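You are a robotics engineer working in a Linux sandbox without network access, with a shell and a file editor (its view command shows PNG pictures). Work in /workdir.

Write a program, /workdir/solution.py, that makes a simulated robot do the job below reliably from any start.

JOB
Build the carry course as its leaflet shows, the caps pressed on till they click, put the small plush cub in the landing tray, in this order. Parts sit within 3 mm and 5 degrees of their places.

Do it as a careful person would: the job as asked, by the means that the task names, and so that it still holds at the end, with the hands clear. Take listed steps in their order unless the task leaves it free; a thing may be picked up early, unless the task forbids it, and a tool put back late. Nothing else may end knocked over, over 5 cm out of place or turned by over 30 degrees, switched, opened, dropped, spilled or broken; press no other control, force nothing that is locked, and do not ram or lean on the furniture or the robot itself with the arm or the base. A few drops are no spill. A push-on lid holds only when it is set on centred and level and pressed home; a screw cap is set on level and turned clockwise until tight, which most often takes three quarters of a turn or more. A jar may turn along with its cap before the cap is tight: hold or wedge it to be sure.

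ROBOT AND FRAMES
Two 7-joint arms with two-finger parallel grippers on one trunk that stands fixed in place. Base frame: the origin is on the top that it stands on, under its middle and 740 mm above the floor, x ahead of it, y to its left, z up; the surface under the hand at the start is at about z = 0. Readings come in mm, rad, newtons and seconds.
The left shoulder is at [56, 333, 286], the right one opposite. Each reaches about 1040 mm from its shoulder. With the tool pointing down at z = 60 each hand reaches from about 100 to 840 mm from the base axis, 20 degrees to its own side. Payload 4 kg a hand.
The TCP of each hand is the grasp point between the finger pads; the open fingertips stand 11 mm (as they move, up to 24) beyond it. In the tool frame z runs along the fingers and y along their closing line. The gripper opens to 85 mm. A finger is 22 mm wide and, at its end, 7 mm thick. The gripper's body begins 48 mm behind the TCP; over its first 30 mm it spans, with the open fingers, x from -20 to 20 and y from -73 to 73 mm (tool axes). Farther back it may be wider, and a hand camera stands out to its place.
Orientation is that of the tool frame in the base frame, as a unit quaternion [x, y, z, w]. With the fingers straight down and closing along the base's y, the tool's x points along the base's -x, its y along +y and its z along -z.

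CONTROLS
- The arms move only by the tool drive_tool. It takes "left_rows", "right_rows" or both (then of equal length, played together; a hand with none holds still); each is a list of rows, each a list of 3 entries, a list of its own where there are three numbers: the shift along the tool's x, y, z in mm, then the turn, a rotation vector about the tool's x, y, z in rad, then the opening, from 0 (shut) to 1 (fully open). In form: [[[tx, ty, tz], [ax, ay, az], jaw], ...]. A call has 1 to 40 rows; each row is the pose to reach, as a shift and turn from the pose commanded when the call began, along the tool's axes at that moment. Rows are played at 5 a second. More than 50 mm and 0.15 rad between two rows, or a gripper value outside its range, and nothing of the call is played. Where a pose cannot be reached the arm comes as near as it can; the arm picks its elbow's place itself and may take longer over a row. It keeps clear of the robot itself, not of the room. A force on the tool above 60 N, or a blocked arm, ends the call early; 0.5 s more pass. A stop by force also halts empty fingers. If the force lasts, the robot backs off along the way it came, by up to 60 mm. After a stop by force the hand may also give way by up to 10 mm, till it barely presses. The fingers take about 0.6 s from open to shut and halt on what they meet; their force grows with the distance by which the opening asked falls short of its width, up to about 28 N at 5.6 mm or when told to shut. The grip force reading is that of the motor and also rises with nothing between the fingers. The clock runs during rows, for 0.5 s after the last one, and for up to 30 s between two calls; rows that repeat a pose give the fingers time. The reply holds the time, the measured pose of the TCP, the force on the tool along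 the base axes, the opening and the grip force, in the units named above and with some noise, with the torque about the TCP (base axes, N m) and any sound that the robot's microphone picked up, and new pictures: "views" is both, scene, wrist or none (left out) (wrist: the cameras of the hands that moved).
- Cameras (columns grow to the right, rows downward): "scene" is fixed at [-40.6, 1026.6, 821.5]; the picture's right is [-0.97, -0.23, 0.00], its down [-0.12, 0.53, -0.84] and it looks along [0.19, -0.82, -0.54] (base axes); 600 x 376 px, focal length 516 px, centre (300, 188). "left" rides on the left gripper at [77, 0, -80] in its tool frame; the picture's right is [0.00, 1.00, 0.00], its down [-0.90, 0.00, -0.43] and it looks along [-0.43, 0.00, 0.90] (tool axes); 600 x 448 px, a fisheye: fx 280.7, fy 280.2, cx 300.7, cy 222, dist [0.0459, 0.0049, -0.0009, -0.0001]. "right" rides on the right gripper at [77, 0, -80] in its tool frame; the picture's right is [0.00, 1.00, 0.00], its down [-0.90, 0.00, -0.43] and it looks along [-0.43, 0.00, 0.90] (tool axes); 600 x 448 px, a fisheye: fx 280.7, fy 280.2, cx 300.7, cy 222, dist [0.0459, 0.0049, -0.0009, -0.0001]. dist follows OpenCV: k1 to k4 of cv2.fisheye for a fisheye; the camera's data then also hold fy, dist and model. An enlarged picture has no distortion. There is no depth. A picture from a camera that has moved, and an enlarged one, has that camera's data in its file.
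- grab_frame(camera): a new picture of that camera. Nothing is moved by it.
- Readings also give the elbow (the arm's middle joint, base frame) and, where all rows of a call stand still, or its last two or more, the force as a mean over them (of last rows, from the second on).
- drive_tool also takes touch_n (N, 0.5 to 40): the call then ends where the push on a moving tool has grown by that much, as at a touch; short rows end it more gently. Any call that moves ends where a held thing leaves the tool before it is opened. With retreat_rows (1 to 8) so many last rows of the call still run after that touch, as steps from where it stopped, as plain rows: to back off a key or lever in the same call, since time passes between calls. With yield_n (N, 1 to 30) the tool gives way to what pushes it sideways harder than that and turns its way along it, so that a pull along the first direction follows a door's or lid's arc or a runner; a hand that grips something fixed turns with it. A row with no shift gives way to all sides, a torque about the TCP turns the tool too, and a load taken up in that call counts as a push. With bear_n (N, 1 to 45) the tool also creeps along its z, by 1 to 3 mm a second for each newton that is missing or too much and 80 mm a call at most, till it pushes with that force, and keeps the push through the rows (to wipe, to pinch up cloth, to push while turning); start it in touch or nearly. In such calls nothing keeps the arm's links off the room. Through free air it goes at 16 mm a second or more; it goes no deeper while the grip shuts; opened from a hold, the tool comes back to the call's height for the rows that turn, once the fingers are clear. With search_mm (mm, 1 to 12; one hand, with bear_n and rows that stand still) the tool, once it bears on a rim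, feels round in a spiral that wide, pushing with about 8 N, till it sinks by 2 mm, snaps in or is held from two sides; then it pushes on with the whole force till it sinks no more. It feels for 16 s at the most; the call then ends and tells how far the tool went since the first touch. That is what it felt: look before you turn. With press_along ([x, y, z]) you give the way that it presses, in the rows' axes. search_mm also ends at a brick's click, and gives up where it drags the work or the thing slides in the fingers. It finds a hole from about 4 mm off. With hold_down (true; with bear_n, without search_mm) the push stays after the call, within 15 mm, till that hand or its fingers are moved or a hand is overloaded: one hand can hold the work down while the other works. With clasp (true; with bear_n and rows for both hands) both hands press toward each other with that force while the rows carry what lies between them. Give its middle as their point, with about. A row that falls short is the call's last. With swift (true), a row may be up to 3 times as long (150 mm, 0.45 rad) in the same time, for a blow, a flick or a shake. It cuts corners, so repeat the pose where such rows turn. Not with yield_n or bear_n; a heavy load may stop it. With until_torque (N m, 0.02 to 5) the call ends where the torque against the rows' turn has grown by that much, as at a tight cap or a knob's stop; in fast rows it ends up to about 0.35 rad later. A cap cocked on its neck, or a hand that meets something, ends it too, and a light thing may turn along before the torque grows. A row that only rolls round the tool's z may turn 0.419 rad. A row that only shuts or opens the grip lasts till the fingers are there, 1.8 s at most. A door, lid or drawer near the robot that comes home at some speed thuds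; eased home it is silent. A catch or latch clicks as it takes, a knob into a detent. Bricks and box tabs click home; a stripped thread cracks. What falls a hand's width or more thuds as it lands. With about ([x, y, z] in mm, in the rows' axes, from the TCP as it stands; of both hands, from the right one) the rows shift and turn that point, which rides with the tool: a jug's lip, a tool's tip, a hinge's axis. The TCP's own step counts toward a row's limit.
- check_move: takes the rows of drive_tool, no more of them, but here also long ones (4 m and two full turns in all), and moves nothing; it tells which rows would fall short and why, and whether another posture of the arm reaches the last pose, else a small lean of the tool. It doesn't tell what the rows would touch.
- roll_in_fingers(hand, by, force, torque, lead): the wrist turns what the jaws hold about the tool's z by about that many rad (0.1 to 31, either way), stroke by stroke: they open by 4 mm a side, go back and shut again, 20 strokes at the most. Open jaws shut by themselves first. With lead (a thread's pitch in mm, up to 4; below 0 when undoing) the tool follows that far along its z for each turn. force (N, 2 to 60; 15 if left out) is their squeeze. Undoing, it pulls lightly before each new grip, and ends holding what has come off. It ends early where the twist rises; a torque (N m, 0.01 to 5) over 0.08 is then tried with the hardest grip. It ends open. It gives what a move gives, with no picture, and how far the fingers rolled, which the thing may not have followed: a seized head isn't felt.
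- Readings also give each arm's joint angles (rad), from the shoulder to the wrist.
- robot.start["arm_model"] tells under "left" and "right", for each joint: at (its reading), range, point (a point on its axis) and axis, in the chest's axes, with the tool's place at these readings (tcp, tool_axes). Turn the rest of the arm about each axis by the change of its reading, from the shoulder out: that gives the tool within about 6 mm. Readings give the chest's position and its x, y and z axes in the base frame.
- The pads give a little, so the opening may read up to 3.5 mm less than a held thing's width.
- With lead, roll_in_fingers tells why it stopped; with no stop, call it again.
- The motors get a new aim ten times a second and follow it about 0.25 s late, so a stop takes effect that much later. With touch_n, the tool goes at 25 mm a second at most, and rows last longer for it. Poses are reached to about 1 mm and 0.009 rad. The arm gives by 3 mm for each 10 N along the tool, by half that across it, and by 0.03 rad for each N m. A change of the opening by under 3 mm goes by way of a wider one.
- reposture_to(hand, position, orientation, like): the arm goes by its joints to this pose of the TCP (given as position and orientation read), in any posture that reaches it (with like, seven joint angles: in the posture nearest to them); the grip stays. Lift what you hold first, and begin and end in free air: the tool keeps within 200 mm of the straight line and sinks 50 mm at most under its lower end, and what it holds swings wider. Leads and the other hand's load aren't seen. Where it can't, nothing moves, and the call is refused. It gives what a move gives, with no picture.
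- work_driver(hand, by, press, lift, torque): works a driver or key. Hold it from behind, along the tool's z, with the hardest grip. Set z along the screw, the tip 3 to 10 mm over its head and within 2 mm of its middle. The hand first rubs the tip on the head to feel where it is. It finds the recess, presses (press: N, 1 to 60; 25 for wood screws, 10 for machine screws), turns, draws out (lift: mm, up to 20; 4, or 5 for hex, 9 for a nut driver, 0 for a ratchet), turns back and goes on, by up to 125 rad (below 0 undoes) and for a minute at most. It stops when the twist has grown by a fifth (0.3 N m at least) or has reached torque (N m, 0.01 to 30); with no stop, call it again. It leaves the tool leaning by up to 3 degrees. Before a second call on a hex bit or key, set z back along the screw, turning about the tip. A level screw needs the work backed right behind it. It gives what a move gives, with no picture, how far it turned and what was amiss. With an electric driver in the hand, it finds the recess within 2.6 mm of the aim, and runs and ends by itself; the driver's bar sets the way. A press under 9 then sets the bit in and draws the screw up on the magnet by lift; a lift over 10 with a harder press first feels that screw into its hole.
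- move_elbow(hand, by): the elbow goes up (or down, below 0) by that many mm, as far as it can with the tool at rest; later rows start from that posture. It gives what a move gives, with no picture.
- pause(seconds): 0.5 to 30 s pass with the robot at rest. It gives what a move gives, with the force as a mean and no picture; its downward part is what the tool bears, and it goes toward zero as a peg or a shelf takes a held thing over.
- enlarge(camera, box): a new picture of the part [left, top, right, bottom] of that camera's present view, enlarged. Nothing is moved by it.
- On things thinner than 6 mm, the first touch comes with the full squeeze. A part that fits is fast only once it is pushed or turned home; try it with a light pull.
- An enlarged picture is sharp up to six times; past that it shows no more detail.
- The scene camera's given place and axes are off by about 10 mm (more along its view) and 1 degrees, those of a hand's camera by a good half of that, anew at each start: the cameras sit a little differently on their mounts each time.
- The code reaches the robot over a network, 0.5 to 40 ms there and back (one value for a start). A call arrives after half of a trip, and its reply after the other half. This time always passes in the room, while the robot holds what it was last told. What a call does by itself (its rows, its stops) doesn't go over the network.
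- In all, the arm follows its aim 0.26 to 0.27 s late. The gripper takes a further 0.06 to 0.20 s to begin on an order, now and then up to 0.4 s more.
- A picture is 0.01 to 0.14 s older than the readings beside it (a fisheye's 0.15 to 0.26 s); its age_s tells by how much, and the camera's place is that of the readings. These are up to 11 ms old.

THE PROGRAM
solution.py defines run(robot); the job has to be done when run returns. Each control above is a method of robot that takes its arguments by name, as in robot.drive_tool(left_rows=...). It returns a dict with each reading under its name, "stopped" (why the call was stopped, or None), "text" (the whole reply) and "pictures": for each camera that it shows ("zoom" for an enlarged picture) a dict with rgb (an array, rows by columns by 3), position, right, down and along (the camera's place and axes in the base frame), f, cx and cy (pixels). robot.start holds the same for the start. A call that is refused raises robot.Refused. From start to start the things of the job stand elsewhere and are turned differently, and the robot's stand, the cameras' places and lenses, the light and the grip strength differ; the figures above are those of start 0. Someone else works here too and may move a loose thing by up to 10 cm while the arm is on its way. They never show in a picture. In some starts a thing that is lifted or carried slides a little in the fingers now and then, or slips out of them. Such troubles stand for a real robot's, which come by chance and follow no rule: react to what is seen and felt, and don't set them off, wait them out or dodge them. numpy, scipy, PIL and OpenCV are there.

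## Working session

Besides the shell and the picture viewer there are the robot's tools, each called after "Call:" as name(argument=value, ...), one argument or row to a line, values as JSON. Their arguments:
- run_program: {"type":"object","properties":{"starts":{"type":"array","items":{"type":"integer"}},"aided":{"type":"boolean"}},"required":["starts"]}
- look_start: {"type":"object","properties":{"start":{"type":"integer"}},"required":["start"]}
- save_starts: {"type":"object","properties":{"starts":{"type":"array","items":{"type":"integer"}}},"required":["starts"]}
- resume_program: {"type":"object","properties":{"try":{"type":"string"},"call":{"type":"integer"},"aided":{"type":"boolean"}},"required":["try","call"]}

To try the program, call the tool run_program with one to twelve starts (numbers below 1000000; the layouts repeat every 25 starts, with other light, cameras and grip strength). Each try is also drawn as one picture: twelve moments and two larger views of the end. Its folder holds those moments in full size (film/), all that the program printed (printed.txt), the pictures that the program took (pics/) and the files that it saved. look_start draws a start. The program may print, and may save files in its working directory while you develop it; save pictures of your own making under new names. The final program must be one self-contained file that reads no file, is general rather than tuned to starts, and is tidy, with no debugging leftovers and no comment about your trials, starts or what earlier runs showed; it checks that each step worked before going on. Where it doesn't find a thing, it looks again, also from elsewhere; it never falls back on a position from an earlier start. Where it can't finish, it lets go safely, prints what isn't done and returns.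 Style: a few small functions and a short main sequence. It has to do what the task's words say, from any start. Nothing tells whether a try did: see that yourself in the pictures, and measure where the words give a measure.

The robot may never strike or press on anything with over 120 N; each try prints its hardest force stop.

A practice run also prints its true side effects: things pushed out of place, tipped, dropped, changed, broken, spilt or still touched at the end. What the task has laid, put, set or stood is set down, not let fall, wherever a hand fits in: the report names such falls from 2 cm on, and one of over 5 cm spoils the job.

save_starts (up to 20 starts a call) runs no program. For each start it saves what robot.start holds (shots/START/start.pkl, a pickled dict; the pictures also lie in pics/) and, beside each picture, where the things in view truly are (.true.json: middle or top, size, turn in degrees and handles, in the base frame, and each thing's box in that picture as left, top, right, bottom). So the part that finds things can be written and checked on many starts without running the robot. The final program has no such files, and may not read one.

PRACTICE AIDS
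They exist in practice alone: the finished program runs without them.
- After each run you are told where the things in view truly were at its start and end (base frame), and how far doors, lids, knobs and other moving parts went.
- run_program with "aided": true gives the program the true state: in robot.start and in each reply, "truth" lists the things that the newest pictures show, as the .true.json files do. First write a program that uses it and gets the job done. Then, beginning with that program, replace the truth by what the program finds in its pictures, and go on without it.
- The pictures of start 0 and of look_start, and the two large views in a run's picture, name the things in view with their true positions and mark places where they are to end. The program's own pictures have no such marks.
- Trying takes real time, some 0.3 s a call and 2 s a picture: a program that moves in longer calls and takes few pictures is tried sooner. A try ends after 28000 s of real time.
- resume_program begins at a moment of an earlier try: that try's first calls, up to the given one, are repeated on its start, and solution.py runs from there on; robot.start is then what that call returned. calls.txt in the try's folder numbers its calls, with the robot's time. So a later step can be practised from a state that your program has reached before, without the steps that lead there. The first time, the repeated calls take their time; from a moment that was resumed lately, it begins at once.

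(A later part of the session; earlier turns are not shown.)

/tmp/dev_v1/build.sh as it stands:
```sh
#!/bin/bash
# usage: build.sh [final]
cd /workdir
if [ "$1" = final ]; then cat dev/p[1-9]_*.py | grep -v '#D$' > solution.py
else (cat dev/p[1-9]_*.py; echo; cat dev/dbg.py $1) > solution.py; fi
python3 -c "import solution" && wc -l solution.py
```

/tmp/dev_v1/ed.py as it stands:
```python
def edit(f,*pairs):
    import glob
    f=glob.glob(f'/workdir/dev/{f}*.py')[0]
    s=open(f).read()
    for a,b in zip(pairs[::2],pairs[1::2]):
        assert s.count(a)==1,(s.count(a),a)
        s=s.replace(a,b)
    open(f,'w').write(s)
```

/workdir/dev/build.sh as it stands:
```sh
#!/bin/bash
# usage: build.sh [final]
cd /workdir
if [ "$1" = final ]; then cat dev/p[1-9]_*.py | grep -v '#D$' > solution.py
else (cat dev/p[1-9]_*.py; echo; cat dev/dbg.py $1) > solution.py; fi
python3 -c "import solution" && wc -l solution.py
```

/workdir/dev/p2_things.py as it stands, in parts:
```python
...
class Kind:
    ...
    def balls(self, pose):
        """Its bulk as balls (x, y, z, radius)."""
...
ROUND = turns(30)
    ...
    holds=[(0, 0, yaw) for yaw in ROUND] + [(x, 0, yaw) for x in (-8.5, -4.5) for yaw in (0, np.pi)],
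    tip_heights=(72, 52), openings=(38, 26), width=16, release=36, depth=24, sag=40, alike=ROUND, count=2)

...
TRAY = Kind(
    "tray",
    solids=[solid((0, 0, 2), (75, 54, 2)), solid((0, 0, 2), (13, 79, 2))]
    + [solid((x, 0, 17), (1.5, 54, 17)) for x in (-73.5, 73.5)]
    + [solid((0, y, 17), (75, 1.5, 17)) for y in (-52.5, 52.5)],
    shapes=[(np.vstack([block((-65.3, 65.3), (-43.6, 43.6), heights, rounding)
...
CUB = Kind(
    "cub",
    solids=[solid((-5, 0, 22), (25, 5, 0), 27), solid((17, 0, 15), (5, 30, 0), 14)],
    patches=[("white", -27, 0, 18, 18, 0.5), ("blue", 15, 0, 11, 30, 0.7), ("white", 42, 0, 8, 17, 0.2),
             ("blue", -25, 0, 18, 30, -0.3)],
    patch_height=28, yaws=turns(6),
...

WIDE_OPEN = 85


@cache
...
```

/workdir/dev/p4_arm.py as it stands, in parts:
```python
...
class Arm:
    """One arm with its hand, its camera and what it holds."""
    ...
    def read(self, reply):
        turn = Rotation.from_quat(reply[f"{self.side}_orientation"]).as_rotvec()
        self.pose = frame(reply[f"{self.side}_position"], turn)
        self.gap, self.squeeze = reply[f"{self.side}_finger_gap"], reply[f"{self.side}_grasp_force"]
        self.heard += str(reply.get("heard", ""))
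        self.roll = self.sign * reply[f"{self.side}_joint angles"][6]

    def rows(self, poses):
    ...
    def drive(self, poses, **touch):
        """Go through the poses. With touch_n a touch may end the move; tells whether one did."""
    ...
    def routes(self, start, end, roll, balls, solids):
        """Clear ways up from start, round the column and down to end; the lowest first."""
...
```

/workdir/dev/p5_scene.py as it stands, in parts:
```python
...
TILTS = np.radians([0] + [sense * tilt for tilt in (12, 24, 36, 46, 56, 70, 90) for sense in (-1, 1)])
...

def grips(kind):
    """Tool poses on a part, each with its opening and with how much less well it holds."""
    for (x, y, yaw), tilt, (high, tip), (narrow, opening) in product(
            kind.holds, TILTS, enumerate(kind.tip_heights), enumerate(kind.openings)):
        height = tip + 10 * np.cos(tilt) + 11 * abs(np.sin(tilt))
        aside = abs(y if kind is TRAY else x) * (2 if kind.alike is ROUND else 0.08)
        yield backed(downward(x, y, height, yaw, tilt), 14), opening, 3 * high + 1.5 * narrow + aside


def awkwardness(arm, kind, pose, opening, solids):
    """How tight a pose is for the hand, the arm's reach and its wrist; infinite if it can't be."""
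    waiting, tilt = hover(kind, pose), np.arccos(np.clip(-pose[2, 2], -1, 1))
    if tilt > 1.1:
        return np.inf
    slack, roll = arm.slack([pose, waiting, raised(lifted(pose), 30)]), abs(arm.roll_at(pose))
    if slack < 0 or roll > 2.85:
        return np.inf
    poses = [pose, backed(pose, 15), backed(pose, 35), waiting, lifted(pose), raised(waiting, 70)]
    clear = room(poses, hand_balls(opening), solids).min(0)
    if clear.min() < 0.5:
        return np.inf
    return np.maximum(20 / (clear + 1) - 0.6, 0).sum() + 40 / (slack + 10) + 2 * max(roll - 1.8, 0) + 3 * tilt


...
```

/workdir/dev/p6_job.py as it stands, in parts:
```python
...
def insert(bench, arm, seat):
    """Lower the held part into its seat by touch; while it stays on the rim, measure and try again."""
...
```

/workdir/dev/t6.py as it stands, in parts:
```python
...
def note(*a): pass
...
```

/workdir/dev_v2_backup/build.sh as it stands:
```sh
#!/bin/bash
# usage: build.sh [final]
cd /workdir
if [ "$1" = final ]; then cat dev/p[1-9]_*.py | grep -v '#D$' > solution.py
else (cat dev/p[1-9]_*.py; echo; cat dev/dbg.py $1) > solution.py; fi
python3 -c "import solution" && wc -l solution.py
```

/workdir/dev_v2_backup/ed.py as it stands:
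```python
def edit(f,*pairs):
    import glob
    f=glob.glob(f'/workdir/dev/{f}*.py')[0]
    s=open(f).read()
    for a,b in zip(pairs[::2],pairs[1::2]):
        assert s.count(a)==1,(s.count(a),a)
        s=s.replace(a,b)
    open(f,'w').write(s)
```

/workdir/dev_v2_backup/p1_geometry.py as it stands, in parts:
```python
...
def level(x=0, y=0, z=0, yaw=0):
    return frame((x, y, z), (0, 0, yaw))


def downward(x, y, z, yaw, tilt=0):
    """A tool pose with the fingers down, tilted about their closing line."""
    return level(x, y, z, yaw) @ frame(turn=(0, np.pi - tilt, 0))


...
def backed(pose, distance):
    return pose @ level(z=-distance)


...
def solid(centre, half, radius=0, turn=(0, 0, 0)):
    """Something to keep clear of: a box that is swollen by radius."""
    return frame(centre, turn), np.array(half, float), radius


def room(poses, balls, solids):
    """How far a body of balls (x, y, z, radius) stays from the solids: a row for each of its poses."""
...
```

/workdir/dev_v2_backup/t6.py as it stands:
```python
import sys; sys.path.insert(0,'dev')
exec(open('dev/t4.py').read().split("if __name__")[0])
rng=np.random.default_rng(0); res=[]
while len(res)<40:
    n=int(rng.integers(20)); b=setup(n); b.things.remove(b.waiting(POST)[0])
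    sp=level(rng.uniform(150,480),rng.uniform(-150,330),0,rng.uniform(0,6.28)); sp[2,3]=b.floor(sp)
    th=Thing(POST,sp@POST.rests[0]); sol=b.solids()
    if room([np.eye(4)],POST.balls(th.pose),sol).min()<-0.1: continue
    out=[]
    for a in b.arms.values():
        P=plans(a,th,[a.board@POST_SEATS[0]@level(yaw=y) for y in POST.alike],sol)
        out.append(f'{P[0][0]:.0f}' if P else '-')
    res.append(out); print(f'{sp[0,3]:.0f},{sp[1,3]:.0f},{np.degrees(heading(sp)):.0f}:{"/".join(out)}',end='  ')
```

```bash
cd /workdir; cat > /tmp/e4.py <<'EOF'
import sys; sys.path.insert(0,'dev')
from ed import edit
s=open('dev/p5_scene.py').read()
def section(a,b): return s[s.index(a):s.index(b)]
edit('p5_',
section('def grips','def awkwardness'),
'''@cache
def grips(kind):
    """Tool poses on a part, each with its opening and with how much less well it holds."""
    found = []
    for (x, y, yaw), tilt, (rank, tip) in product(kind.holds, TILTS, enumerate(kind.tip_heights)):
        grip = backed(downward(x, y, tip + 10 * np.cos(tilt) + 11 * abs(np.sin(tilt)), yaw, tilt), 14)
        aside = abs(y if kind is TRAY else x) * (1 if kind.alike is ROUND else 0.08)
        if room([inv(grip)], kind.balls(level()), [PALM]).min() > 2:
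            found += [(grip, opening, 3 * rank + 1.5 * narrow + aside) for narrow, opening in enumerate(kind.openings)]
    return found


''',
'''    return np.maximum(20 / (clear + 1) - 0.6, 0).sum() + 40 / (slack + 10) + 2 * max(roll - 1.8, 0) + 3 * tilt''',
'''    return (np.maximum(20 / (clear + 1) - 0.6, 0).sum() + 40 / (slack + 10) + 2 * max(roll - 1.8, 0)
            + 3 * tilt + 50 * max(tilt - 0.82, 0))''')
edit('p2_','tip_heights=(72, 52), openings=(38, 26)','tip_heights=(72, 52, 32, 84, 8), openings=(38, 26)',
'''WIDE_OPEN = 85
''','''WIDE_OPEN = 85
PALM = solid((0, 0, -98), (20, 73, 50))
''')
EOF
python3 /tmp/e4.py; timeout 560 python3 dev/t6.py 0
```

```text
15 208,264,-165: shift r(174.1,255.4,30.5 y-165.2 t0.0) 9s
2 277,329,-7: shift r(311.3,324.3,30.5 y-7.1 t0.0) 11s
7 365,180,140: shift r(337.9,203.0,46.5 y139.9 t0.0) 4s
14 262,38,-40: direct r(308.1,-0.7,42.6 y-39.7 t44.0)(361.9,9.3,124.6 y-30.0 t46.0) 1s
16 169,11,54: direct l(186.1,34.5,26.6 y54.1 t44.0)(361.9,-9.3,92.6 y30.0 t46.0) 0s
9 284,-55,33: direct r(289.0,-51.2,44.1 y-147.3 t34.0)(260.6,10.1,70.5 y150.0 t56.0) 0s
12 249,173,72: direct l(263.8,218.7,42.6 y-108.2 t44.0)(387.3,16.1,112.6 y60.0 t46.0) 0s
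6 463,71,-87: none; shove inf 1s
1 392,191,-25: shift r(424.2,176.8,46.5 y-24.6 t0.0) 3s
13 155,265,-7: direct r(183.2,261.1,26.6 y-6.9 t44.0)(361.9,9.3,92.6 y-30.0 t46.0) 1s
18 155,214,-176: shift r(140.3,212.6,30.5 y-175.5 t0.0) 6s
14 457,-118,-57: direct r(471.0,-140.6,28.1 y-57.3 t34.0)(388.1,-17.4,90.5 y120.0 t56.0) 0s
12 264,57,-12: direct l(246.6,60.3,44.1 y167.6 t34.0)(360.6,-10.1,46.5 y-150.0 t56.0) 1s
1 336,-26,87: direct l(338.0,20.7,44.1 y87.0 t34.0)(360.6,-10.1,110.5 y30.0 t56.0) 1s
17 254,-62,-43: direct r(289.6,-95.6,42.6 y136.7 t44.0)(387.3,-16.1,112.6 y-60.0 t46.0) 1s
2 281,287,-158: shift l(307.4,297.8,30.5 y22.0 t0.0) 2s
11 179,321,-154: shift r(205.5,333.9,30.5 y-154.4 t0.0) 7s
0 255,-60,-118: direct l(252.4,-65.8,44.1 y62.0 t34.0)(360.6,-10.1,70.5 y-150.0 t56.0) 0s
6 278,-120,-99: direct l(280.7,-102.6,44.1 y81.2 t34.0)(360.6,-10.1,46.5 y-150.0 t56.0) 0s
3 179,40,-46: direct r(212.9,4.9,42.6 y-45.7 t44.0)(261.9,9.3,112.6 y-30.0 t46.0) 1s
4 359,88,59: none; shove 9 1s
9 341,-55,-69: direct r(358.2,-100.8,26.6 y-69.2 t44.0)(261.9,9.3,112.6 y-30.0 t46.0) 0s
19 440,-108,-105: direct r(437.9,-114.6,28.1 y74.9 t34.0)(378.0,-20.1,70.5 y-90.0 t56.0) 0s
14 290,320,-10: shift r(304.7,317.8,30.5 y-9.5 t0.0) 9s
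5 338,-105,141: direct r(300.7,-74.3,42.6 y140.8 t44.0)(361.9,9.3,112.6 y-30.0 t46.0) 1s
12 343,-91,-24: direct r(367.7,-101.9,44.1 y156.0 t34.0)(378.0,-20.1,90.5 y-90.0 t56.0) 0s
12 163,192,-155: direct r(157.3,188.8,28.1 y24.7 t34.0)(378.0,-20.1,70.5 y-90.0 t56.0) 1s
10 266,-68,141: direct r(228.0,-37.3,42.6 y140.9 t44.0)(361.9,9.3,112.6 y-30.0 t46.0) 1s
19 399,61,-148: direct l(357.2,35.3,42.6 y-148.3 t44.0)(361.9,-9.3,112.6 y30.0 t46.0) 1s
12 178,184,118: shift r(171.3,197.4,30.5 y118.0 t0.0) 2s
```

```bash
cd /workdir; grep -h "chosen" runs/01[458]*/log.txt | grep -E "t(3[0-9]|[45][0-9])\." | cut -c1-150 | head -30; cat > /tmp/e5.py <<'EOF'
import sys; sys.path.insert(0,'dev')
from ed import edit
edit('p5_','''    if tilt > 1.1:
        return np.inf
''','''    if tilt > 0.87:
        return np.inf
''','''    return (np.maximum(20 / (clear + 1) - 0.6, 0).sum() + 40 / (slack + 10) + 2 * max(roll - 1.8, 0)
            + 3 * tilt + 50 * max(tilt - 0.82, 0))''','''    return np.maximum(20 / (clear + 1) - 0.6, 0).sum() + 40 / (slack + 10) + 2 * max(roll - 1.8, 0) + 3 * tilt''')
EOF
python3 /tmp/e5.py; timeout 280 python3 dev/t6.py 0; timeout 280 python3 dev/t4.py 0 3 9 11 13
```

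```text
[242 330s] chosen left 11.6 (161.9,364.6,29.9 y-165.0 t36.0) (254.0,-1.4,162.9 y14.7 t36.0) 37
[307 401s] chosen left 12.72 (-27.4,298.6,29.9 y30.0 t36.0) (169.4,-4.1,162.9 y149.9 t36.0) 37
[266 343s] chosen right 7.46 (193.9,-381.7,37.2 y112.0 t35.4) (229.0,-199.3,50.9 y179.9 t36.0) 26
[458 581s] chosen right 15.98 (260.1,-386.1,39.3 y69.7 t36.2) (379.4,-11.7,90.5 y-90.0 t56.0) 38
[278 373s] chosen right 30.14 (245.3,-309.3,37.8 y178.7 t33.0) (378.0,-19.6,90.5 y-90.0 t56.0) 38
[350 453s] chosen right 22.41 (249.6,-310.5,31.6 y-180.0 t36.6) (378.0,-11.1,90.5 y-90.0 t56.0) 38
[423 542s] chosen right 30.38 (246.2,-309.4,37.7 y179.4 t34.5) (378.0,-19.6,90.5 y-90.0 t56.0) 38
[489 621s] chosen right 30.18 (245.4,-309.5,37.8 y178.9 t33.2) (378.0,-19.6,90.5 y-90.0 t56.0) 38
[553 700s] chosen right 29.55 (264.9,-310.1,39.7 y178.7 t32.0) (378.0,-19.6,110.5 y-90.0 t56.0) 38
[623 782s] chosen right 30.16 (245.2,-309.2,37.8 y179.0 t33.1) (378.0,-19.6,90.5 y-90.0 t56.0) 38
[274 352s] chosen left 52.75 (401.2,208.9,32.6 y-90.0 t46.0) (266.5,8.3,165.6 y59.8 t46.0) 27
[329 424s] chosen left 23.86 (403.5,224.0,37.0 y-89.8 t27.8) (268.5,-4.6,166.9 y149.8 t36.0) 37
15 208,264,-165: shift r(174.1,255.4,30.5 y-165.2 t0.0) 6s
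2 277,329,-7: shift r(311.3,324.3,30.5 y-7.1 t0.0) 8s
7 365,180,140: shift r(337.9,203.0,46.5 y139.9 t0.0) 3s
14 262,38,-40: direct r(308.1,-0.7,42.6 y-39.7 t44.0)(361.9,9.3,124.6 y-30.0 t46.0) 0s
16 169,11,54: direct l(186.1,34.5,26.6 y54.1 t44.0)(361.9,-9.3,92.6 y30.0 t46.0) 0s
9 284,-55,33: shift l(313.0,-35.8,46.5 y-147.3 t0.0) 2s
12 249,173,72: direct l(263.8,218.7,42.6 y-108.2 t44.0)(387.3,16.1,112.6 y60.0 t46.0) 0s
6 463,71,-87: none; shove inf 1s
1 392,191,-25: shift r(424.2,176.8,46.5 y-24.6 t0.0) 2s
13 155,265,-7: direct r(183.2,261.1,26.6 y-6.9 t44.0)(361.9,9.3,92.6 y-30.0 t46.0) 0s
18 155,214,-176: shift r(140.3,212.6,30.5 y-175.5 t0.0) 4s
14 457,-118,-57: shift l(475.5,-147.7,30.5 y122.7 t0.0) 1s
12 264,57,-12: shift r(258.7,57.6,46.5 y167.6 t0.0) 1s
1 336,-26,87: shift l(337.4,9.2,46.5 y87.0 t0.0) 2s
17 254,-62,-43: direct r(289.6,-95.6,42.6 y136.7 t44.0)(387.3,-16.1,112.6 y-60.0 t46.0) 0s
2 281,287,-158: shift l(307.4,297.8,30.5 y22.0 t0.0) 1s
11 179,321,-154: shift r(205.5,333.9,30.5 y-154.4 t0.0) 4s
0 255,-60,-118: shift l(248.4,-73.2,46.5 y62.0 t0.0) 1s
6 278,-120,-99: shift l(272.7,-154.4,46.5 y81.2 t0.0) 1s
3 179,40,-46: direct r(212.9,4.9,42.6 y-45.7 t44.0)(261.9,9.3,112.6 y-30.0 t46.0) 0s
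4 359,88,59: none; shove 9 1s
9 341,-55,-69: direct r(358.2,-100.8,26.6 y-69.2 t44.0)(261.9,9.3,112.6 y-30.0 t46.0) 0s
19 440,-108,-105: direct r(437.3,-116.6,26.6 y-105.1 t44.0)(361.9,9.3,72.6 y-30.0 t46.0) 0s
14 290,320,-10: shift r(304.7,317.8,30.5 y-9.5 t0.0) 7s
5 338,-105,141: direct r(300.7,-74.3,42.6 y140.8 t44.0)(361.9,9.3,112.6 y-30.0 t46.0) 0s
12 343,-91,-24: shift l(375.4,-105.4,46.5 y156.0 t0.0) 2s
12 163,192,-155: shift r(131.5,176.9,30.5 y-155.3 t0.0) 3s
10 266,-68,141: direct r(228.0,-37.3,42.6 y140.9 t44.0)(361.9,9.3,112.6 y-30.0 t46.0) 0s
19 399,61,-148: direct l(357.2,35.3,42.6 y-148.3 t44.0)(361.9,-9.3,112.6 y30.0 t46.0) 0s
12 178,184,118: shift r(171.3,197.4,30.5 y118.0 t0.0) 2s
start 0
   post r0 2.0 (398.5,255.5,101.8 y-120.0 t12.0) o38 h204 | l0 0.6 (400.0,258.0,100.0 y90.0 t0.0) o38 h202 2s
   post r0 2.7 (398.5,319.5,101.8 y-120.0 t12.0) o38 h231 | l0 0.6 (400.0,322.0,100.0 y150.0 t0.0) o38 h230 1s
   crossbar r0 6.4 (83.0,141.0,29.0 y-31.0 t0.0) o38 h201 | l0 9.5 (87.9,138.1,31.4 y149.0 t24.0) o38 h203 1s
   cap r0 8.2 (295.5,320.5,29.8 y-120.0 t12.0) o37 h202 | l0 8.3 (299.9,323.0,29.8 y180.0 t12.0) o37 h202 1s
   cap r0 9.5 (449.0,68.0,28.0 y-0.0 t0.0) o37 h200 | l0 9.8 (449.0,68.0,28.0 y-0.0 t0.0) o37 h228 1s
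   tray r0 4.5 (356.2,-389.6,33.0 y-85.0 t0.0) o26 h93 | l0 6.4 (209.5,-399.5,34.8 y95.0 t12.0) o26 h95 0s
   cub r0 12.9 (320.0,113.0,56.0 y-90.0 t0.0) o85 h221 | l0 12.9 (320.0,113.0,56.0 y-90.0 t0.0) o85 h256 0s
start 3
   post r0 1.0 (300.0,258.0,100.0 y-90.0 t0.0) o38 h202 | l0 1.3 (300.0,258.0,100.0 y90.0 t0.0) o38 h202 1s
   post r0 2.4 (298.5,319.5,101.8 y-120.0 t12.0) o38 h231 | l0 1.7 (300.0,322.0,100.0 y150.0 t0.0) o38 h230 1s
   crossbar r none/0 | l0 10.5 (197.1,371.5,30.9 y-138.0 t36.0) o38 h203 0s
   cap r0 9.3 (335.5,369.5,29.8 y-120.0 t12.0) o37 h202 | l0 7.7 (337.0,372.0,28.0 y-120.0 t0.0) o37 h200 1s
   cap r0 7.4 (44.0,110.0,28.0 y-150.0 t0.0) o37 h200 | l0 13.7 (46.5,108.5,29.8 y-30.0 t12.0) o37 h299 1s
   tray r0 7.8 (192.9,-380.2,34.9 y112.0 t36.0) o26 h95 | l0 5.9 (325.1,-314.8,34.8 y112.0 t12.0) o26 h95 0s
   cub r0 14.0 (220.0,113.0,56.0 y-90.0 t0.0) o85 h221 | l0 13.9 (220.0,113.0,56.0 y-90.0 t0.0) o85 h256 0s
start 9
   post r0 1.0 (300.0,258.0,100.0 y-90.0 t0.0) o38 h202 | l0 1.3 (300.0,258.0,100.0 y90.0 t0.0) o38 h202 1s
   post r0 2.4 (298.5,319.5,101.8 y-120.0 t12.0) o38 h231 | l0 1.7 (300.0,322.0,100.0 y150.0 t0.0) o38 h230 1s
   crossbar r none/0 | l none/0 0s
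   cap r0 8.5 (390.0,98.0,28.0 y-30.0 t0.0) o37 h200 | l0 9.5 (390.0,98.0,28.0 y30.0 t0.0) o37 h200 1s
   cap r none/60 | l0 12.8 (-28.9,303.9,33.9 y15.0 t36.0) o37 h227 3s
   tray r0 6.4 (324.1,-435.7,34.8 y-107.0 t12.0) o26 h95 | l0 8.9 (325.0,-433.0,35.4 y73.0 t24.0) o26 h95 0s
   cub r0 14.0 (220.0,113.0,56.0 y-90.0 t0.0) o85 h221 | l0 13.9 (220.0,113.0,56.0 y-90.0 t0.0) o85 h256 0s
start 11
   post r0 2.0 (398.5,255.5,101.8 y-120.0 t12.0) o38 h204 | l0 0.6 (400.0,258.0,100.0 y90.0 t0.0) o38 h202 2s
   post r0 2.7 (398.5,319.5,101.8 y-120.0 t12.0) o38 h231 | l0 0.6 (400.0,322.0,100.0 y150.0 t0.0) o38 h230 2s
   crossbar r1 8.4 (325.0,306.0,26.0 y-83.0 t0.0) o38 h198 | l0 7.9 (325.0,306.0,29.0 y-83.0 t0.0) o38 h201 1s
   cap r none/0 | l none/0 1s
   cap r0 8.4 (467.5,-30.5,29.8 y120.0 t12.0) o37 h229 | l0 8.1 (466.0,-28.0,28.0 y30.0 t0.0) o37 h228 2s
   tray r0 4.1 (403.7,-417.8,33.0 y-120.0 t0.0) o26 h93 | l0 5.6 (277.8,-341.7,34.8 y60.0 t12.0) o26 h95 0s
   cub r0 12.9 (320.0,113.0,56.0 y-90.0 t0.0) o85 h221 | l0 12.9 (320.0,113.0,56.0 y-90.0 t0.0) o85 h256 0s
start 13
   post r0 2.0 (398.5,255.5,101.8 y-120.0 t12.0) o38 h204 | l0 0.6 (400.0,258.0,100.0 y90.0 t0.0) o38 h202 1s
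   post r0 2.7 (398.5,319.5,101.8 y-120.0 t12.0) o38 h231 | l0 0.6 (400.0,322.0,100.0 y150.0 t0.0) o38 h230 1s
   crossbar r0 9.9 (335.3,354.1,30.8 y-85.0 t12.0) o38 h203 | l0 8.5 (335.0,357.0,29.0 y95.0 t0.0) o38 h201 1s
   cap r0 7.9 (206.0,327.0,28.0 y-120.0 t0.0) o37 h200 | l0 10.8 (211.5,325.5,30.4 y165.0 t24.0) o37 h202 1s
   cap r0 22.4 (422.2,203.2,33.8 y-165.0 t12.0) o27 h206 | l0 22.5 (422.2,203.2,33.8 y-165.0 t12.0) o27 h206 1s
   tray r0 4.9 (333.0,-333.0,33.0 y-75.0 t0.0) o26 h93 | l0 6.5 (332.2,-330.2,34.8 y105.0 t12.0) o26 h95 0s
   cub r0 12.9 (320.0,113.0,56.0 y-90.0 t0.0) o85 h221 | l0 12.9 (320.0,113.0,56.0 y-90.0 t0.0) o85 h256 0s
```

```bash
cd /workdir; cat > dev/x10.py <<'EOF'
DROPS={'post':[1,0,1]}     # per kind: which carries are dropped
PICK=[0,1]                 # steps to run
_rng=[]
_travel=Arm.travel
def travel(self,end,solids):
    todo=DROPS.get(self.held.name) if self.held else None
    if not (todo and todo.pop(0)): return _travel(self,end,solids)
    if not _rng: _rng.append(np.random.default_rng(int(self.robot.start['pictures']['left']['rgb'].sum())))
    route=next(self.routes(self.aim,end,self.roll,self.balls(),solids))
    k=int(_rng[0].integers(1,len(route)-1)); rows=self.rows((route+[route[-1]]*6)[:k+5])
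    for row in rows[self.side+'_rows'][k:k+2]: row[2]=min((self.gap+(50 if self.held is CUB else 14))/85,1)
    rep=self.robot.drive_tool(**rows); self.read(rep); self.aim=self.pose
    note('DROPPED',self.held.name,route[k]@inv(self.grip),rep.get('heard'))
    self.drive([self.aim]*2)
    return _travel(self,end,solids)
Arm.travel=travel
STEPS=[STEPS[i] for i in PICK]
EOF
dev/build.sh dev/x10.py
```

```text
1232 solution.py
```

Call:
run_program(
  starts=[50,51,52,53,55,56],
)

```text
start 50: the program ran to its end; ended at 744 s after 512 calls; force stops 0; side effects: none; picture: runs/020_start50/film.png
truly, at the start (base frame, mm): hurdle post middle [400.0, 322.0, 69.0], turned -90.0 degrees; hurdle post middle [400.0, 258.0, 69.0], turned -90.0 degrees; striped crossbar middle [83.0, 141.0, 6.0], turned -121.0 degrees; landing tray middle [283.0, -396.0, 17.0], turned -175.0 degrees; post cap middle [297.0, 323.0, 11.0], turned -62.0 degrees; post cap middle [449.0, 68.0, 11.0], turned 142.0 degrees; small plush cub middle [320.0, 122.0, 36.0]; landing tray top [283.0, -396.0, 4.0], turned -175.0 degrees; course leaflet middle [601.0, -17.0, 133.0], turned -91.0 degrees; black lab book middle [630.0, 340.0, 7.0], turned -87.0 degrees
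truly, at the end (base frame, mm): hurdle post middle [378.0, 0.0, 81.0], turned -120.0 degrees; hurdle post middle [426.0, 21.0, 8.0], turned 180.0 degrees; striped crossbar middle [83.0, 141.0, 6.0], turned -121.0 degrees; landing tray middle [283.0, -396.0, 17.0], turned -175.0 degrees; post cap middle [297.0, 323.0, 11.0], turned -62.0 degrees; post cap middle [449.0, 68.0, 11.0], turned 142.0 degrees; small plush cub middle [320.0, 122.0, 36.0]; landing tray top [283.0, -396.0, 4.0], turned -175.0 degrees
the post is not in the fingers; trying again
no hand can get at the post; trying again
the post is no longer where it was; trying again
Stopped: the post could not be put in its place. Not done: post

start 51: the program ran to its end; ended at 649 s after 479 calls; force stops 0; side effects: none; picture: runs/020_start51/film.png
truly, at the start (base frame, mm): hurdle post middle [400.0, 322.0, 69.0], turned -90.0 degrees; hurdle post middle [400.0, 258.0, 69.0], turned -90.0 degrees; striped crossbar middle [274.0, 296.0, 6.0], turned 71.0 degrees; landing tray middle [302.0, -408.0, 17.0], turned -43.0 degrees; post cap middle [327.0, 365.0, 11.0], turned 172.0 degrees; post cap middle [464.0, 102.0, 11.0], turned -85.0 degrees; small plush cub middle [320.0, 122.0, 36.0]; landing tray top [302.0, -408.0, 4.0], turned -43.0 degrees; course leaflet middle [613.0, -22.0, 133.0], turned -91.0 degrees; black lab book middle [630.0, 340.0, 7.0], turned -87.0 degrees
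truly, at the end (base frame, mm): hurdle post middle [378.0, 0.0, 81.0], turned -60.0 degrees; hurdle post middle [262.0, 0.0, 81.0], turned -111.0 degrees; striped crossbar middle [274.0, 296.0, 6.0], turned 71.0 degrees; landing tray middle [302.0, -408.0, 17.0], turned -43.0 degrees; post cap middle [327.0, 365.0, 11.0], turned 172.0 degrees; post cap middle [508.0, 68.0, 11.0], turned -84.0 degrees; small plush cub middle [320.0, 122.0, 36.0]; landing tray top [302.0, -408.0, 4.0], turned -43.0 degrees
the post is not in the fingers; trying again
the post is not in the fingers; trying again
the post is no longer where it was; trying again
the post is no longer where it was; trying again
The course is built and the cub lies in the tray.

start 52: the program ran to its end; ended at 493 s after 385 calls; force stops 0; side effects: none; picture: runs/020_start52/film.png
truly, at the start (base frame, mm): hurdle post middle [400.0, 322.0, 69.0], turned -90.0 degrees; hurdle post middle [400.0, 258.0, 69.0], turned -90.0 degrees; striped crossbar middle [67.0, 163.0, 6.0], turned 151.0 degrees; landing tray middle [356.0, -364.0, 17.0], turned -113.0 degrees; post cap middle [443.0, 108.0, 11.0], turned 143.0 degrees; post cap middle [243.0, 402.0, 11.0], turned 64.0 degrees; small plush cub middle [320.0, 122.0, 36.0]; landing tray top [356.0, -364.0, 4.0], turned -113.0 degrees; course leaflet middle [598.0, -18.0, 133.0], turned -93.0 degrees; black lab book middle [630.0, 340.0, 7.0], turned -87.0 degrees
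truly, at the end (base frame, mm): hurdle post middle [378.0, 0.0, 81.0], turned -120.0 degrees; hurdle post middle [103.0, 186.0, 8.0], turned 138.0 degrees; striped crossbar middle [57.0, 168.0, 6.0], turned 143.0 degrees; landing tray middle [356.0, -364.0, 17.0], turned -113.0 degrees; post cap middle [463.0, 71.0, 11.0], turned 146.0 degrees; post cap middle [243.0, 402.0, 11.0], turned 64.0 degrees; small plush cub middle [321.0, 122.0, 36.0]; landing tray top [356.0, -364.0, 4.0], turned -113.0 degrees
the post is not in the fingers; trying again
the post does not sit in its place; trying again
no hand can get at the post; trying again
no hand can get at the post; trying again
no hand can get at the post; trying again
no hand can get at the post; trying again
no hand can get at the post; trying again
no hand can get at the post; trying again
no hand can get at the post; trying again
no hand can get at the post; trying again
Stopped: the post could not be put in its place. Not done: post

start 53: the program ran to its end; ended at 2250 s after 1191 calls; force stops 0; side effects: none; picture: runs/020_start53/film.png
truly, at the start (base frame, mm): hurdle post middle [300.0, 322.0, 69.0], turned -90.0 degrees; hurdle post middle [300.0, 258.0, 69.0], turned -90.0 degrees; striped crossbar middle [191.0, 366.0, 6.0], turned 132.0 degrees; landing tray middle [258.0, -345.0, 17.0], turned 22.0 degrees; post cap middle [337.0, 372.0, 11.0], turned 62.0 degrees; post cap middle [44.0, 110.0, 11.0], turned 164.0 degrees; small plush cub middle [220.0, 122.0, 36.0]; landing tray top [258.0, -345.0, 4.0], turned 22.0 degrees; course leaflet middle [542.0, -23.0, 133.0], turned -81.0 degrees; black lab book middle [530.0, 340.0, 7.0], turned -87.0 degrees
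truly, at the end (base frame, mm): hurdle post middle [278.0, 0.0, 81.0], turned -120.0 degrees; hurdle post middle [154.0, -46.0, 24.0], turned -45.0 degrees; striped crossbar middle [191.0, 366.0, 6.0], turned 132.0 degrees; landing tray middle [258.0, -345.0, 17.0], turned 22.0 degrees; post cap middle [337.0, 372.0, 11.0], turned 62.0 degrees; post cap middle [44.0, 110.0, 11.0], turned 164.0 degrees; small plush cub middle [220.0, 122.0, 36.0]; landing tray top [258.0, -345.0, 4.0], turned 22.0 degrees; white lab book middle [530.0, -450.0, 7.0], turned -94.0 degrees; black lab book middle [530.0, 340.0, 7.0], turned -87.0 degrees
the post is not in the fingers; trying again
the post is no longer where it was; trying again
the post is no longer where it was; trying again
the post is no longer where it was; trying again
the post is no longer where it was; trying again
the post is no longer where it was; trying again
the post is no longer where it was; trying again
the post is no longer where it was; trying again
no hand can get at the post; trying again
no hand can get at the post; trying again
no hand can get at the post; trying again
Stopped: the post could not be put in its place. Not done: post

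start 55: the program ran to its end; ended at 565 s after 399 calls; force stops 0; side effects: none; picture: runs/020_start55/film.png
truly, at the start (base frame, mm): hurdle post middle [400.0, 322.0, 69.0], turned -90.0 degrees; hurdle post middle [400.0, 258.0, 69.0], turned -90.0 degrees; striped crossbar middle [285.0, 349.0, 6.0], turned 16.0 degrees; landing tray middle [259.0, -415.0, 17.0], turned 9.0 degrees; post cap middle [83.0, 182.0, 11.0], turned 63.0 degrees; post cap middle [154.0, 363.0, 11.0], turned 167.0 degrees; small plush cub middle [320.0, 122.0, 36.0]; landing tray top [259.0, -415.0, 4.0], turned 9.0 degrees; course leaflet middle [532.0, -41.0, 133.0], turned -90.0 degrees; black lab book middle [630.0, 340.0, 7.0], turned -87.0 degrees
truly, at the end (base frame, mm): hurdle post middle [378.0, 0.0, 81.0], turned -120.0 degrees; hurdle post middle [428.0, 84.0, 8.0], turned -1.0 degrees; striped crossbar middle [285.0, 349.0, 6.0], turned 16.0 degrees; landing tray middle [259.0, -415.0, 17.0], turned 9.0 degrees; post cap middle [83.0, 182.0, 11.0], turned 63.0 degrees; post cap middle [154.0, 363.0, 11.0], turned 167.0 degrees; small plush cub middle [320.0, 122.0, 36.0]; landing tray top [259.0, -415.0, 4.0], turned 9.0 degrees
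the post is not in the fingers; trying again
no hand can get at the post; trying again
no hand can get at the post; trying again
no hand can get at the post; trying again
no hand can get at the post; trying again
no hand can get at the post; trying again
no hand can get at the post; trying again
no hand can get at the post; trying again
no hand can get at the post; trying again
no hand can get at the post; trying again
no hand can get at the post; trying again
Stopped: the post could not be put in its place. Not done: post

start 56: the program ran to its end; ended at 1271 s after 937 calls; force stops 0; side effects: none; picture: runs/020_start56/film.png
truly, at the start (base frame, mm): hurdle post middle [400.0, 322.0, 69.0], turned -90.0 degrees; hurdle post middle [400.0, 258.0, 69.0], turned -90.0 degrees; striped crossbar middle [230.0, 329.0, 6.0], turned -174.0 degrees; landing tray middle [282.0, -354.0, 17.0], turned -170.0 degrees; post cap middle [324.0, 256.0, 11.0], turned 72.0 degrees; post cap middle [361.0, 401.0, 11.0], turned -53.0 degrees; small plush cub middle [320.0, 122.0, 36.0]; landing tray top [282.0, -354.0, 4.0], turned -170.0 degrees; course leaflet middle [578.0, -33.0, 133.0], turned -97.0 degrees; black lab book middle [630.0, 340.0, 7.0], turned -87.0 degrees
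truly, at the end (base frame, mm): hurdle post middle [378.0, 0.0, 81.0], turned -120.0 degrees; hurdle post middle [283.0, -95.0, 24.0], turned 90.0 degrees; striped crossbar middle [230.0, 329.0, 6.0], turned -174.0 degrees; landing tray middle [282.0, -354.0, 17.0], turned -170.0 degrees; post cap middle [324.0, 256.0, 11.0], turned 72.0 degrees; post cap middle [361.0, 401.0, 11.0], turned -53.0 degrees; small plush cub middle [320.0, 122.0, 36.0]; landing tray top [282.0, -354.0, 4.0], turned -170.0 degrees
the post is not in the fingers; trying again
the post does not sit in its place; trying again
no hand can get at the post; trying again
the post is not in the fingers; trying again
the post is no longer where it was; trying again
the post does not sit in its place; trying again
the post is no longer where it was; trying again
the post is no longer where it was; trying again
the left arm did not get through; trying again
the post is not in the fingers; trying again
the post is no longer where it was; trying again
Stopped: the post could not be put in its place. Not done: post
```

```bash
cd /workdir; for s in 50 55; do echo "=== $s"; sed -n '/DROPPED/,$p' runs/020_start$s/log.txt | grep -v "sight\|first" | cut -c1-175 | head -75; done
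```

```text
=== 50
[82 120s] DROPPED post (411.5,197.9,74.3 y97.2 t0.1) None
[83 120s] !!!! the post is not in the fingers; trying again
[86 125s]    drive left {'touch_n': 15} [400.1, 67.4, 241.6] F [0.5, 0.3, -0.2] gap 14.1  
[102 142s] located post (400.6,322.7,1.8 y89.8 t0.3) 0.79 (400.6,322.1,4.0 y89.8 t0.0) 0.79
[102 142s] offers [('right', 60, 2.6), ('left', 60, 0.6)]
[103 142s] chosen left 0.58 (400.6,322.1,100.0 y149.8 t0.0) (377.8,-0.5,112.0 y119.9 t0.0) 38
[107 147s]    drive left {'touch_n': 8} [399.8, 320.1, 184.8] F [-0.4, -0.1, -0.8] gap 38.3  
[109 148s] measure post (400.6,322.1,4.0 y89.8 t0.0) -> (400.0,321.4,4.0 y89.8 t0.0) 0.86
[110 150s]    drive left {'touch_n': 6} [398.9, 320.7, 169.8] F [0.9, 0.7, -0.6] gap 38.3  
[113 156s]    drive left {'touch_n': 4} [400.1, 320.9, 99.9] F [-0.2, 0.1, 0.0] gap 38.3  
[115 157s] measure post (400.0,321.4,4.0 y89.8 t0.0) -> (400.3,321.1,4.0 y89.8 t0.0) 0.81
[116 158s] gripped (400.5,320.8,100.3 y149.9 t0.2) 16.0 23.8 0.21
[120 164s]    drive left {'touch_n': 8} [377.0, -1.7, 201.8] F [-0.3, 0.5, -0.9] gap 16.0  
[122 165s] measure post (377.1,-1.9,105.5 y60.0 t0.3) -> (376.9,-1.5,105.1 y60.0 t0.3) 0.87
[123 169s]    drive left {'touch_n': 6} [377.8, -0.5, 138.8] F [0.1, 0.2, -0.5] gap 15.7  
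[123 169s] entry (378.4,-0.4,112.5 y119.9 t0.6) (377.8,-0.5,138.8 y120.0 t0.5)
[124 172s]    drive left {'touch_n': 6} [378.0, -0.6, 112.2] F [-0.3, 0.0, 0.1] gap 15.7 row 14 (left hand): the force on the tool changed by as much as was a 
[128 176s] measure post (377.8,-0.5,16.0 y59.9 t0.0) -> (377.2,0.6,16.2 y59.9 t0.7) 0.78
[128 176s] seated (377.2,0.6,16.2 y59.9 t0.7)
[158 212s] located post (428.1,75.8,13.1 y91.7 t87.8) 0.63 (428.0,76.9,8.0 y91.6 t90.0) 0.58
[158 212s] offers [('right', 0, None), ('left', 0, None)]
[158 212s] shove inf (399.8,134.8,28.8 y15.0 t0.0) (452.9,149.1,28.8 y15.0 t0.0)
[158 212s] !!!! no hand can get at the post; trying again
[192 257s] located post (428.0,77.8,14.6 y91.6 t86.4) 0.63 (424.9,187.5,8.0 y-88.5 t90.0) 0.62
[192 257s] offers [('right', 0, None), ('left', 0, None)]
[192 257s] shove 5.99 (426.6,204.5,32.0 y90.0 t0.0) (426.6,149.5,32.0 y90.0 t0.0)
[200 274s]    drive left {'touch_n': 8} [426.1, 204.0, 92.1] F [0.2, 0.4, 0.0] gap 0.0  
[202 276s] measure post (424.9,187.5,8.0 y-88.5 t90.0) -> (424.0,190.8,8.0 y-88.5 t90.0) 0.44
[203 278s]    drive left {'touch_n': 6} [426.6, 204.6, 57.2] F [-0.2, 0.8, -1.1] gap 0.0  
[204 280s]    drive left {'touch_n': 4} [426.2, 204.4, 31.6] F [-0.1, -0.4, -0.2] gap 0.0  
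[205 284s]    drive left {'touch_n': 35} [426.5, 168.8, 31.9] F [0.5, 0.2, -0.4] gap 0.0  
[206 286s]    drive left {'touch_n': 35} [426.9, 150.2, 32.1] F [-1.0, 0.4, 0.9] gap 0.0  
[223 308s] located post (428.3,133.2,-16.9 y-91.1 t73.5) 0.55 (426.2,137.6,8.0 y-90.6 t90.0) 0.69
[223 308s] offers [('right', 0, None), ('left', 0, None)]
[223 308s] shove 5.66 (425.5,154.6,32.0 y-90.0 t0.0) (425.5,99.6,32.0 y-90.0 t0.0)
[231 325s]    drive right {'touch_n': 8} [424.1, 153.3, 91.4] F [-0.5, -0.1, -0.7] gap 0.1  
[233 326s] measure post (426.2,137.6,8.0 y-90.6 t90.0) -> (426.4,132.2,8.0 y-84.6 t90.0) 0.52
[234 328s]    drive right {'touch_n': 6} [426.1, 154.1, 56.6] F [0.8, 0.0, -0.3] gap 0.1  
[235 330s]    drive right {'touch_n': 4} [425.8, 155.0, 31.2] F [0.1, 0.1, 0.5] gap 0.1  
[236 334s]    drive right {'touch_n': 35} [425.8, 119.3, 32.2] F [1.0, 0.3, 0.4] gap 0.1  
[237 337s]    drive right {'touch_n': 35} [426.4, 99.7, 32.0] F [-1.1, 0.4, -0.2] gap 0.1  
[256 363s] located post (426.2,84.5,-9.6 y-90.4 t81.4) 0.6 (425.3,87.4,8.0 y-89.8 t90.0) 0.84
[256 363s] offers [('right', 0, None), ('left', 0, None)]
[256 363s] shove 11.29 (425.5,104.4,35.7 y90.0 t0.0) (425.5,49.4,35.7 y90.0 t0.0)
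[260 371s]    drive left {'touch_n': 8} [425.4, 104.1, 95.8] F [-0.6, 0.7, -0.1] gap 0.0  
[262 372s] measure post (425.3,87.4,8.0 y-89.8 t90.0) -> (424.9,87.4,8.0 y-89.8 t90.0) 0.83
[263 374s]    drive left {'touch_n': 6} [425.4, 103.9, 61.3] F [-0.7, -0.1, -0.8] gap 0.0  
[264 376s]    drive left {'touch_n': 4} [425.6, 104.5, 36.0] F [-0.2, 0.9, -0.3] gap 0.0  
[265 380s]    drive left {'touch_n': 35} [425.9, 69.4, 35.5] F [-0.2, 0.5, -0.4] gap 0.0  
[266 383s]    drive left {'touch_n': 35} [424.9, 48.2, 35.0] F [-0.1, 0.1, -0.2] gap 0.0  
[283 404s] located post (423.1,-90.5,5.9 y86.3 t84.4) 0.45 (423.9,-80.6,8.0 y87.5 t90.0) 0.39
[305 430s] located post (425.7,-21.7,-13.3 y76.0 t4.5) 0.35 (429.5,-42.5,0.0 y76.0 t0.0) 0.24
[341 471s] located post (425.9,39.3,7.3 y-89.9 t89.4) 0.74 (425.7,39.9,8.0 y-90.0 t90.0) 0.71
[341 471s] offers [('right', 0, None), ('left', 0, None)]
[341 471s] shove 4.34 (425.6,-107.1,32.0 y-90.0 t0.0) (425.6,-52.1,32.0 y-90.0 t0.0)
[349 488s]    drive right {'touch_n': 8} [425.6, -106.4, 91.8] F [0.4, 0.0, -0.4] gap 0.4  
[351 489s] measure post (425.7,39.9,8.0 y-90.0 t90.0) -> (424.4,38.4,8.0 y-89.9 t90.0) 0.85
[352 492s]    drive right {'touch_n': 6} [425.7, -107.0, 57.4] F [0.0, 0.2, -0.1] gap 0.4  
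[353 494s]    drive right {'touch_n': 4} [425.5, -106.4, 30.8] F [-0.7, 0.0, -0.9] gap 0.4  
[354 498s]    drive right {'touch_n': 35} [425.9, -71.6, 32.1] F [0.1, -0.7, -0.3] gap 0.4  
[355 500s]    drive right {'touch_n': 35} [425.1, -51.8, 32.1] F [0.0, -0.3, -0.3] gap 0.4  
[374 525s] located post (426.9,85.5,-8.4 y-90.9 t82.0) 0.55 (425.8,88.2,8.0 y-90.4 t90.0) 0.82
[374 525s] offers [('right', 0, None), ('left', 0, None)]
[374 525s] shove 10.59 (425.4,105.2,35.7 y90.0 t0.0) (425.4,50.2,35.7 y90.0 t0.0)
[378 532s]    drive left {'touch_n': 8} [425.2, 105.6, 95.0] F [0.3, -0.2, 0.0] gap 0.1  
[380 534s] measure post (425.8,88.2,8.0 y-90.4 t90.0) -> (425.5,88.1,8.0 y-90.3 t90.0) 0.86
[381 536s]    drive left {'touch_n': 6} [425.2, 105.4, 60.8] F [0.8, 0.5, -0.7] gap 0.1  
[382 538s]    drive left {'touch_n': 4} [425.4, 105.1, 35.6] F [0.3, 0.5, 0.1] gap 0.1  
[383 542s]    drive left {'touch_n': 35} [425.5, 68.6, 36.0] F [0.8, 0.2, -0.1] gap 0.1  
[384 544s]    drive left {'touch_n': 35} [425.4, 50.1, 35.9] F [0.5, 0.9, 0.7] gap 0.1  
[401 567s] located post (423.0,-90.7,4.2 y86.4 t85.3) 0.48 (426.5,17.3,8.0 y-91.6 t90.0) 0.42
[401 567s] offers [('right', 0, None), ('left', 0, None)]
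[401 567s] shove 8.18 (427.0,-107.7,33.5 y-90.0 t0.0) (427.0,-52.7,33.5 y-90.0 t0.0)
[409 584s]    drive right {'touch_n': 8} [428.0, -107.6, 93.2] F [0.0, 0.6, -0.3] gap 0.4  
[411 585s] measure post (423.0,-90.7,4.2 y86.4 t85.3) -> (419.8,-90.7,4.2 y85.4 t85.3) 0.3
=== 55
[86 122s] DROPPED post (377.2,-0.5,106.0 y120.0 t0.0) None
[87 123s] !!!! the post is not in the fingers; trying again
[90 127s]    drive left {'touch_n': 15} [375.9, 0.2, 251.3] F [0.5, 0.0, 0.5] gap 14.0  
[106 143s] located post (399.8,321.5,4.7 y90.1 t0.1) 0.82 (399.7,321.4,4.0 y90.1 t0.0) 0.8
[106 143s] offers [('right', 60, 2.6), ('left', 60, 0.6)]
[107 143s] chosen left 0.58 (399.7,321.4,100.0 y150.1 t0.0) (377.2,-0.5,112.0 y120.0 t0.0) 38
[111 149s]    drive left {'touch_n': 8} [402.6, 322.7, 185.5] F [-0.4, 0.1, -0.7] gap 37.7  
[113 150s] measure post (399.7,321.4,4.0 y90.1 t0.0) -> (399.1,321.8,4.0 y90.1 t0.0) 0.79
[114 151s]    drive left {'touch_n': 6} [398.7, 322.0, 168.6] F [0.0, 0.6, -0.1] gap 37.7  
[115 156s]    drive left {'touch_n': 4} [397.9, 322.2, 101.3] F [-0.7, -0.2, -0.1] gap 37.7  
[117 157s] measure post (399.1,321.8,4.0 y90.1 t0.0) -> (399.6,321.6,4.0 y90.1 t0.0) 0.81
[118 158s] gripped (398.2,322.3,101.6 y150.0 t0.2) 15.6 38.7 0.08
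[122 165s]    drive left {'touch_n': 8} [376.8, 0.7, 203.7] F [0.2, 0.0, -0.2] gap 15.6  
[124 167s] measure post (377.5,-1.0,106.1 y59.9 t0.2) -> (377.1,-1.0,106.4 y59.9 t0.2) 0.86
[125 171s]    drive left {'touch_n': 6} [376.6, 2.1, 140.0] F [-0.1, -1.0, -0.9] gap 15.6  
[127 173s] entry (377.0,1.4,113.3 y119.8 t0.2) (377.2,1.2,141.1 y119.7 t0.1)
[128 176s]    drive left {'touch_n': 6} [377.3, 1.2, 113.4] F [-1.0, 0.6, 1.4] gap 15.6 row 13 (left hand): the force on the tool changed by as much as was a 
[132 180s] measure post (377.2,-0.5,16.0 y60.0 t0.0) -> (376.9,0.3,16.5 y60.0 t0.7) 0.83
[132 180s] seated (376.9,0.3,16.5 y60.0 t0.7)
[148 198s] located post (420.1,126.7,2.0 y-90.0 t89.9) 0.52 (417.7,18.7,8.0 y87.5 t90.0) 0.37
[148 198s] offers [('right', 0, None), ('left', 0, None)]
[148 198s] shove inf (420.2,-20.3,22.7 y90.0 t0.0) (420.2,34.7,22.7 y90.0 t0.0)
[148 198s] !!!! no hand can get at the post; trying again
[162 214s] located post (420.1,122.9,-0.1 y-90.0 t89.4) 0.53 (419.1,33.5,8.0 y88.8 t90.0) 0.44
[162 214s] offers [('right', 0, None), ('left', 0, None)]
[162 214s] shove inf (420.1,-24.1,21.2 y90.0 t0.0) (420.1,30.9,21.2 y90.0 t0.0)
[162 214s] !!!! no hand can get at the post; trying again
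[176 229s] located post (420.4,17.6,3.1 y90.1 t89.4) 0.54 (419.7,37.1,8.0 y89.1 t90.0) 0.36
[176 229s] offers [('right', 0, None), ('left', 0, None)]
[176 229s] shove inf (420.3,0.6,22.9 y90.0 t0.0) (420.3,55.6,22.9 y90.0 t0.0)
[176 229s] !!!! no hand can get at the post; trying again
[190 244s] located post (418.6,36.2,-6.7 y89.2 t85.7) 0.52 (419.2,39.8,8.0 y88.8 t90.0) 0.4
[190 244s] offers [('right', 0, None), ('left', 0, None)]
[190 244s] shove inf (419.5,19.1,17.3 y90.0 t0.0) (419.5,74.1,17.3 y90.0 t0.0)
[190 244s] !!!! no hand can get at the post; trying again
[204 259s] located post (420.5,17.5,2.9 y90.1 t89.5) 0.55 (419.2,18.3,8.0 y89.1 t90.0) 0.44
[204 259s] offers [('right', 0, None), ('left', 0, None)]
[204 259s] shove inf (420.4,0.5,22.9 y90.0 t0.0) (420.4,55.5,22.9 y90.0 t0.0)
[204 259s] !!!! no hand can get at the post; trying again
[218 275s] located post (425.0,45.4,38.7 y89.4 t85.5) 0.56 (417.9,19.2,8.0 y88.0 t90.0) 0.39
[218 275s] offers [('right', 0, None), ('left', 0, None)]
[218 275s] offers [('right', 4, 31.7), ('left', 0, None)]
[223 287s] check right hand would fall short: row 16, 17, 18, 19, 20, 21, 22, 23, 24, 25, 26, 27 (row 16: the arm would meet the other arm; short by 3.0 mm and 0.017 rad; anot
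[223 287s]    no 31.68 (101.9,75.4,26.6 y-30.0 t44.0) True True
[223 287s]    no 32.21 (101.9,75.4,26.6 y150.0 t44.0) True False
[224 287s] check right hand would fall short: row 16, 17, 18, 19, 20, 21, 22, 23, 24, 25, 26, 27, 28 (row 16: the arm would meet the other arm; short by 16.0 mm and 0.087 rad;
[224 287s]    no 41.08 (91.5,81.4,26.6 y-30.0 t44.0) True True
[224 287s]    no 41.76 (91.5,81.4,26.6 y150.0 t44.0) True False
[224 287s] offers [('right', 0, None), ('left', 0, None)]
[224 287s] offers [('right', 0, None), ('left', 0, None)]
[224 287s] offers [('right', 0, None), ('left', 0, None)]
[224 287s] offers [('right', 0, None), ('left', 6, 30.2)]
[229 297s] check left hand would fall short: row 16, 17, 18, 19, 20, 21, 22, 23, 24, 25, 26, 27, 28 (row 16: the arm would meet the other arm; short by 6.0 mm and 0.035 rad; a
[229 297s]    no 30.22 (101.8,-76.2,26.6 y30.0 t44.0) True True
[229 297s]    no 30.77 (101.8,-76.2,26.6 y-150.0 t44.0) True False
[230 297s] check left hand would fall short: row 16, 17, 18, 19, 20, 21, 22, 23, 24, 25, 26, 27, 28 (row 16: the arm would meet the other arm; short by 6.0 mm and 0.035 rad; a
[230 297s]    no 35.51 (101.8,-76.2,26.6 y30.0 t44.0) True True
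[230 297s]    no 36.06 (101.8,-76.2,26.6 y-150.0 t44.0) True False
[231 297s] check left hand would fall short: row 16, 17, 18, 19, 20, 21, 22, 23, 24, 25, 26, 27, 28 (row 16: the arm would meet the other arm; short by 16.0 mm and 0.087 rad; 
[231 297s]    no 39.11 (91.4,-82.2,26.6 y30.0 t44.0) True True
[231 297s]    no 39.8 (91.4,-82.2,26.6 y-150.0 t44.0) True False
[231 297s] offers [('right', 0, None), ('left', 0, None)]
[231 297s] offers [('right', 0, None), ('left', 0, None)]
[231 297s] offers [('right', 0, None), ('left', 6, 23.7)]
[232 297s] chosen left 23.7 (179.2,28.0,26.6 y90.0 t44.0) (270.5,15.6,112.6 y60.0 t46.0) 38
[232 297s] offers [('right', 0, None), ('left', 0, None)]
[232 297s] offers [('right', 0, None), ('left', 0, None)]
[232 297s] offers [('right', 0, None), ('left', 0, None)]
[232 297s] offers [('right', 0, None), ('left', 0, None)]
[232 297s] offers [('right', 0, None), ('left', 0, None)]
[232 297s] offers [('right', 0, None), ('left', 0, None)]
[232 297s] offers [('right', 0, None), ('left', 0, None)]
[232 297s] offers [('right', 0, None), ('left', 0, None)]
[232 297s] offers [('right', 0, None), ('left', 6, 21.8)]
[232 297s]    no 21.81 (101.8,-136.2,26.6 y30.0 t44.0) False True
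```

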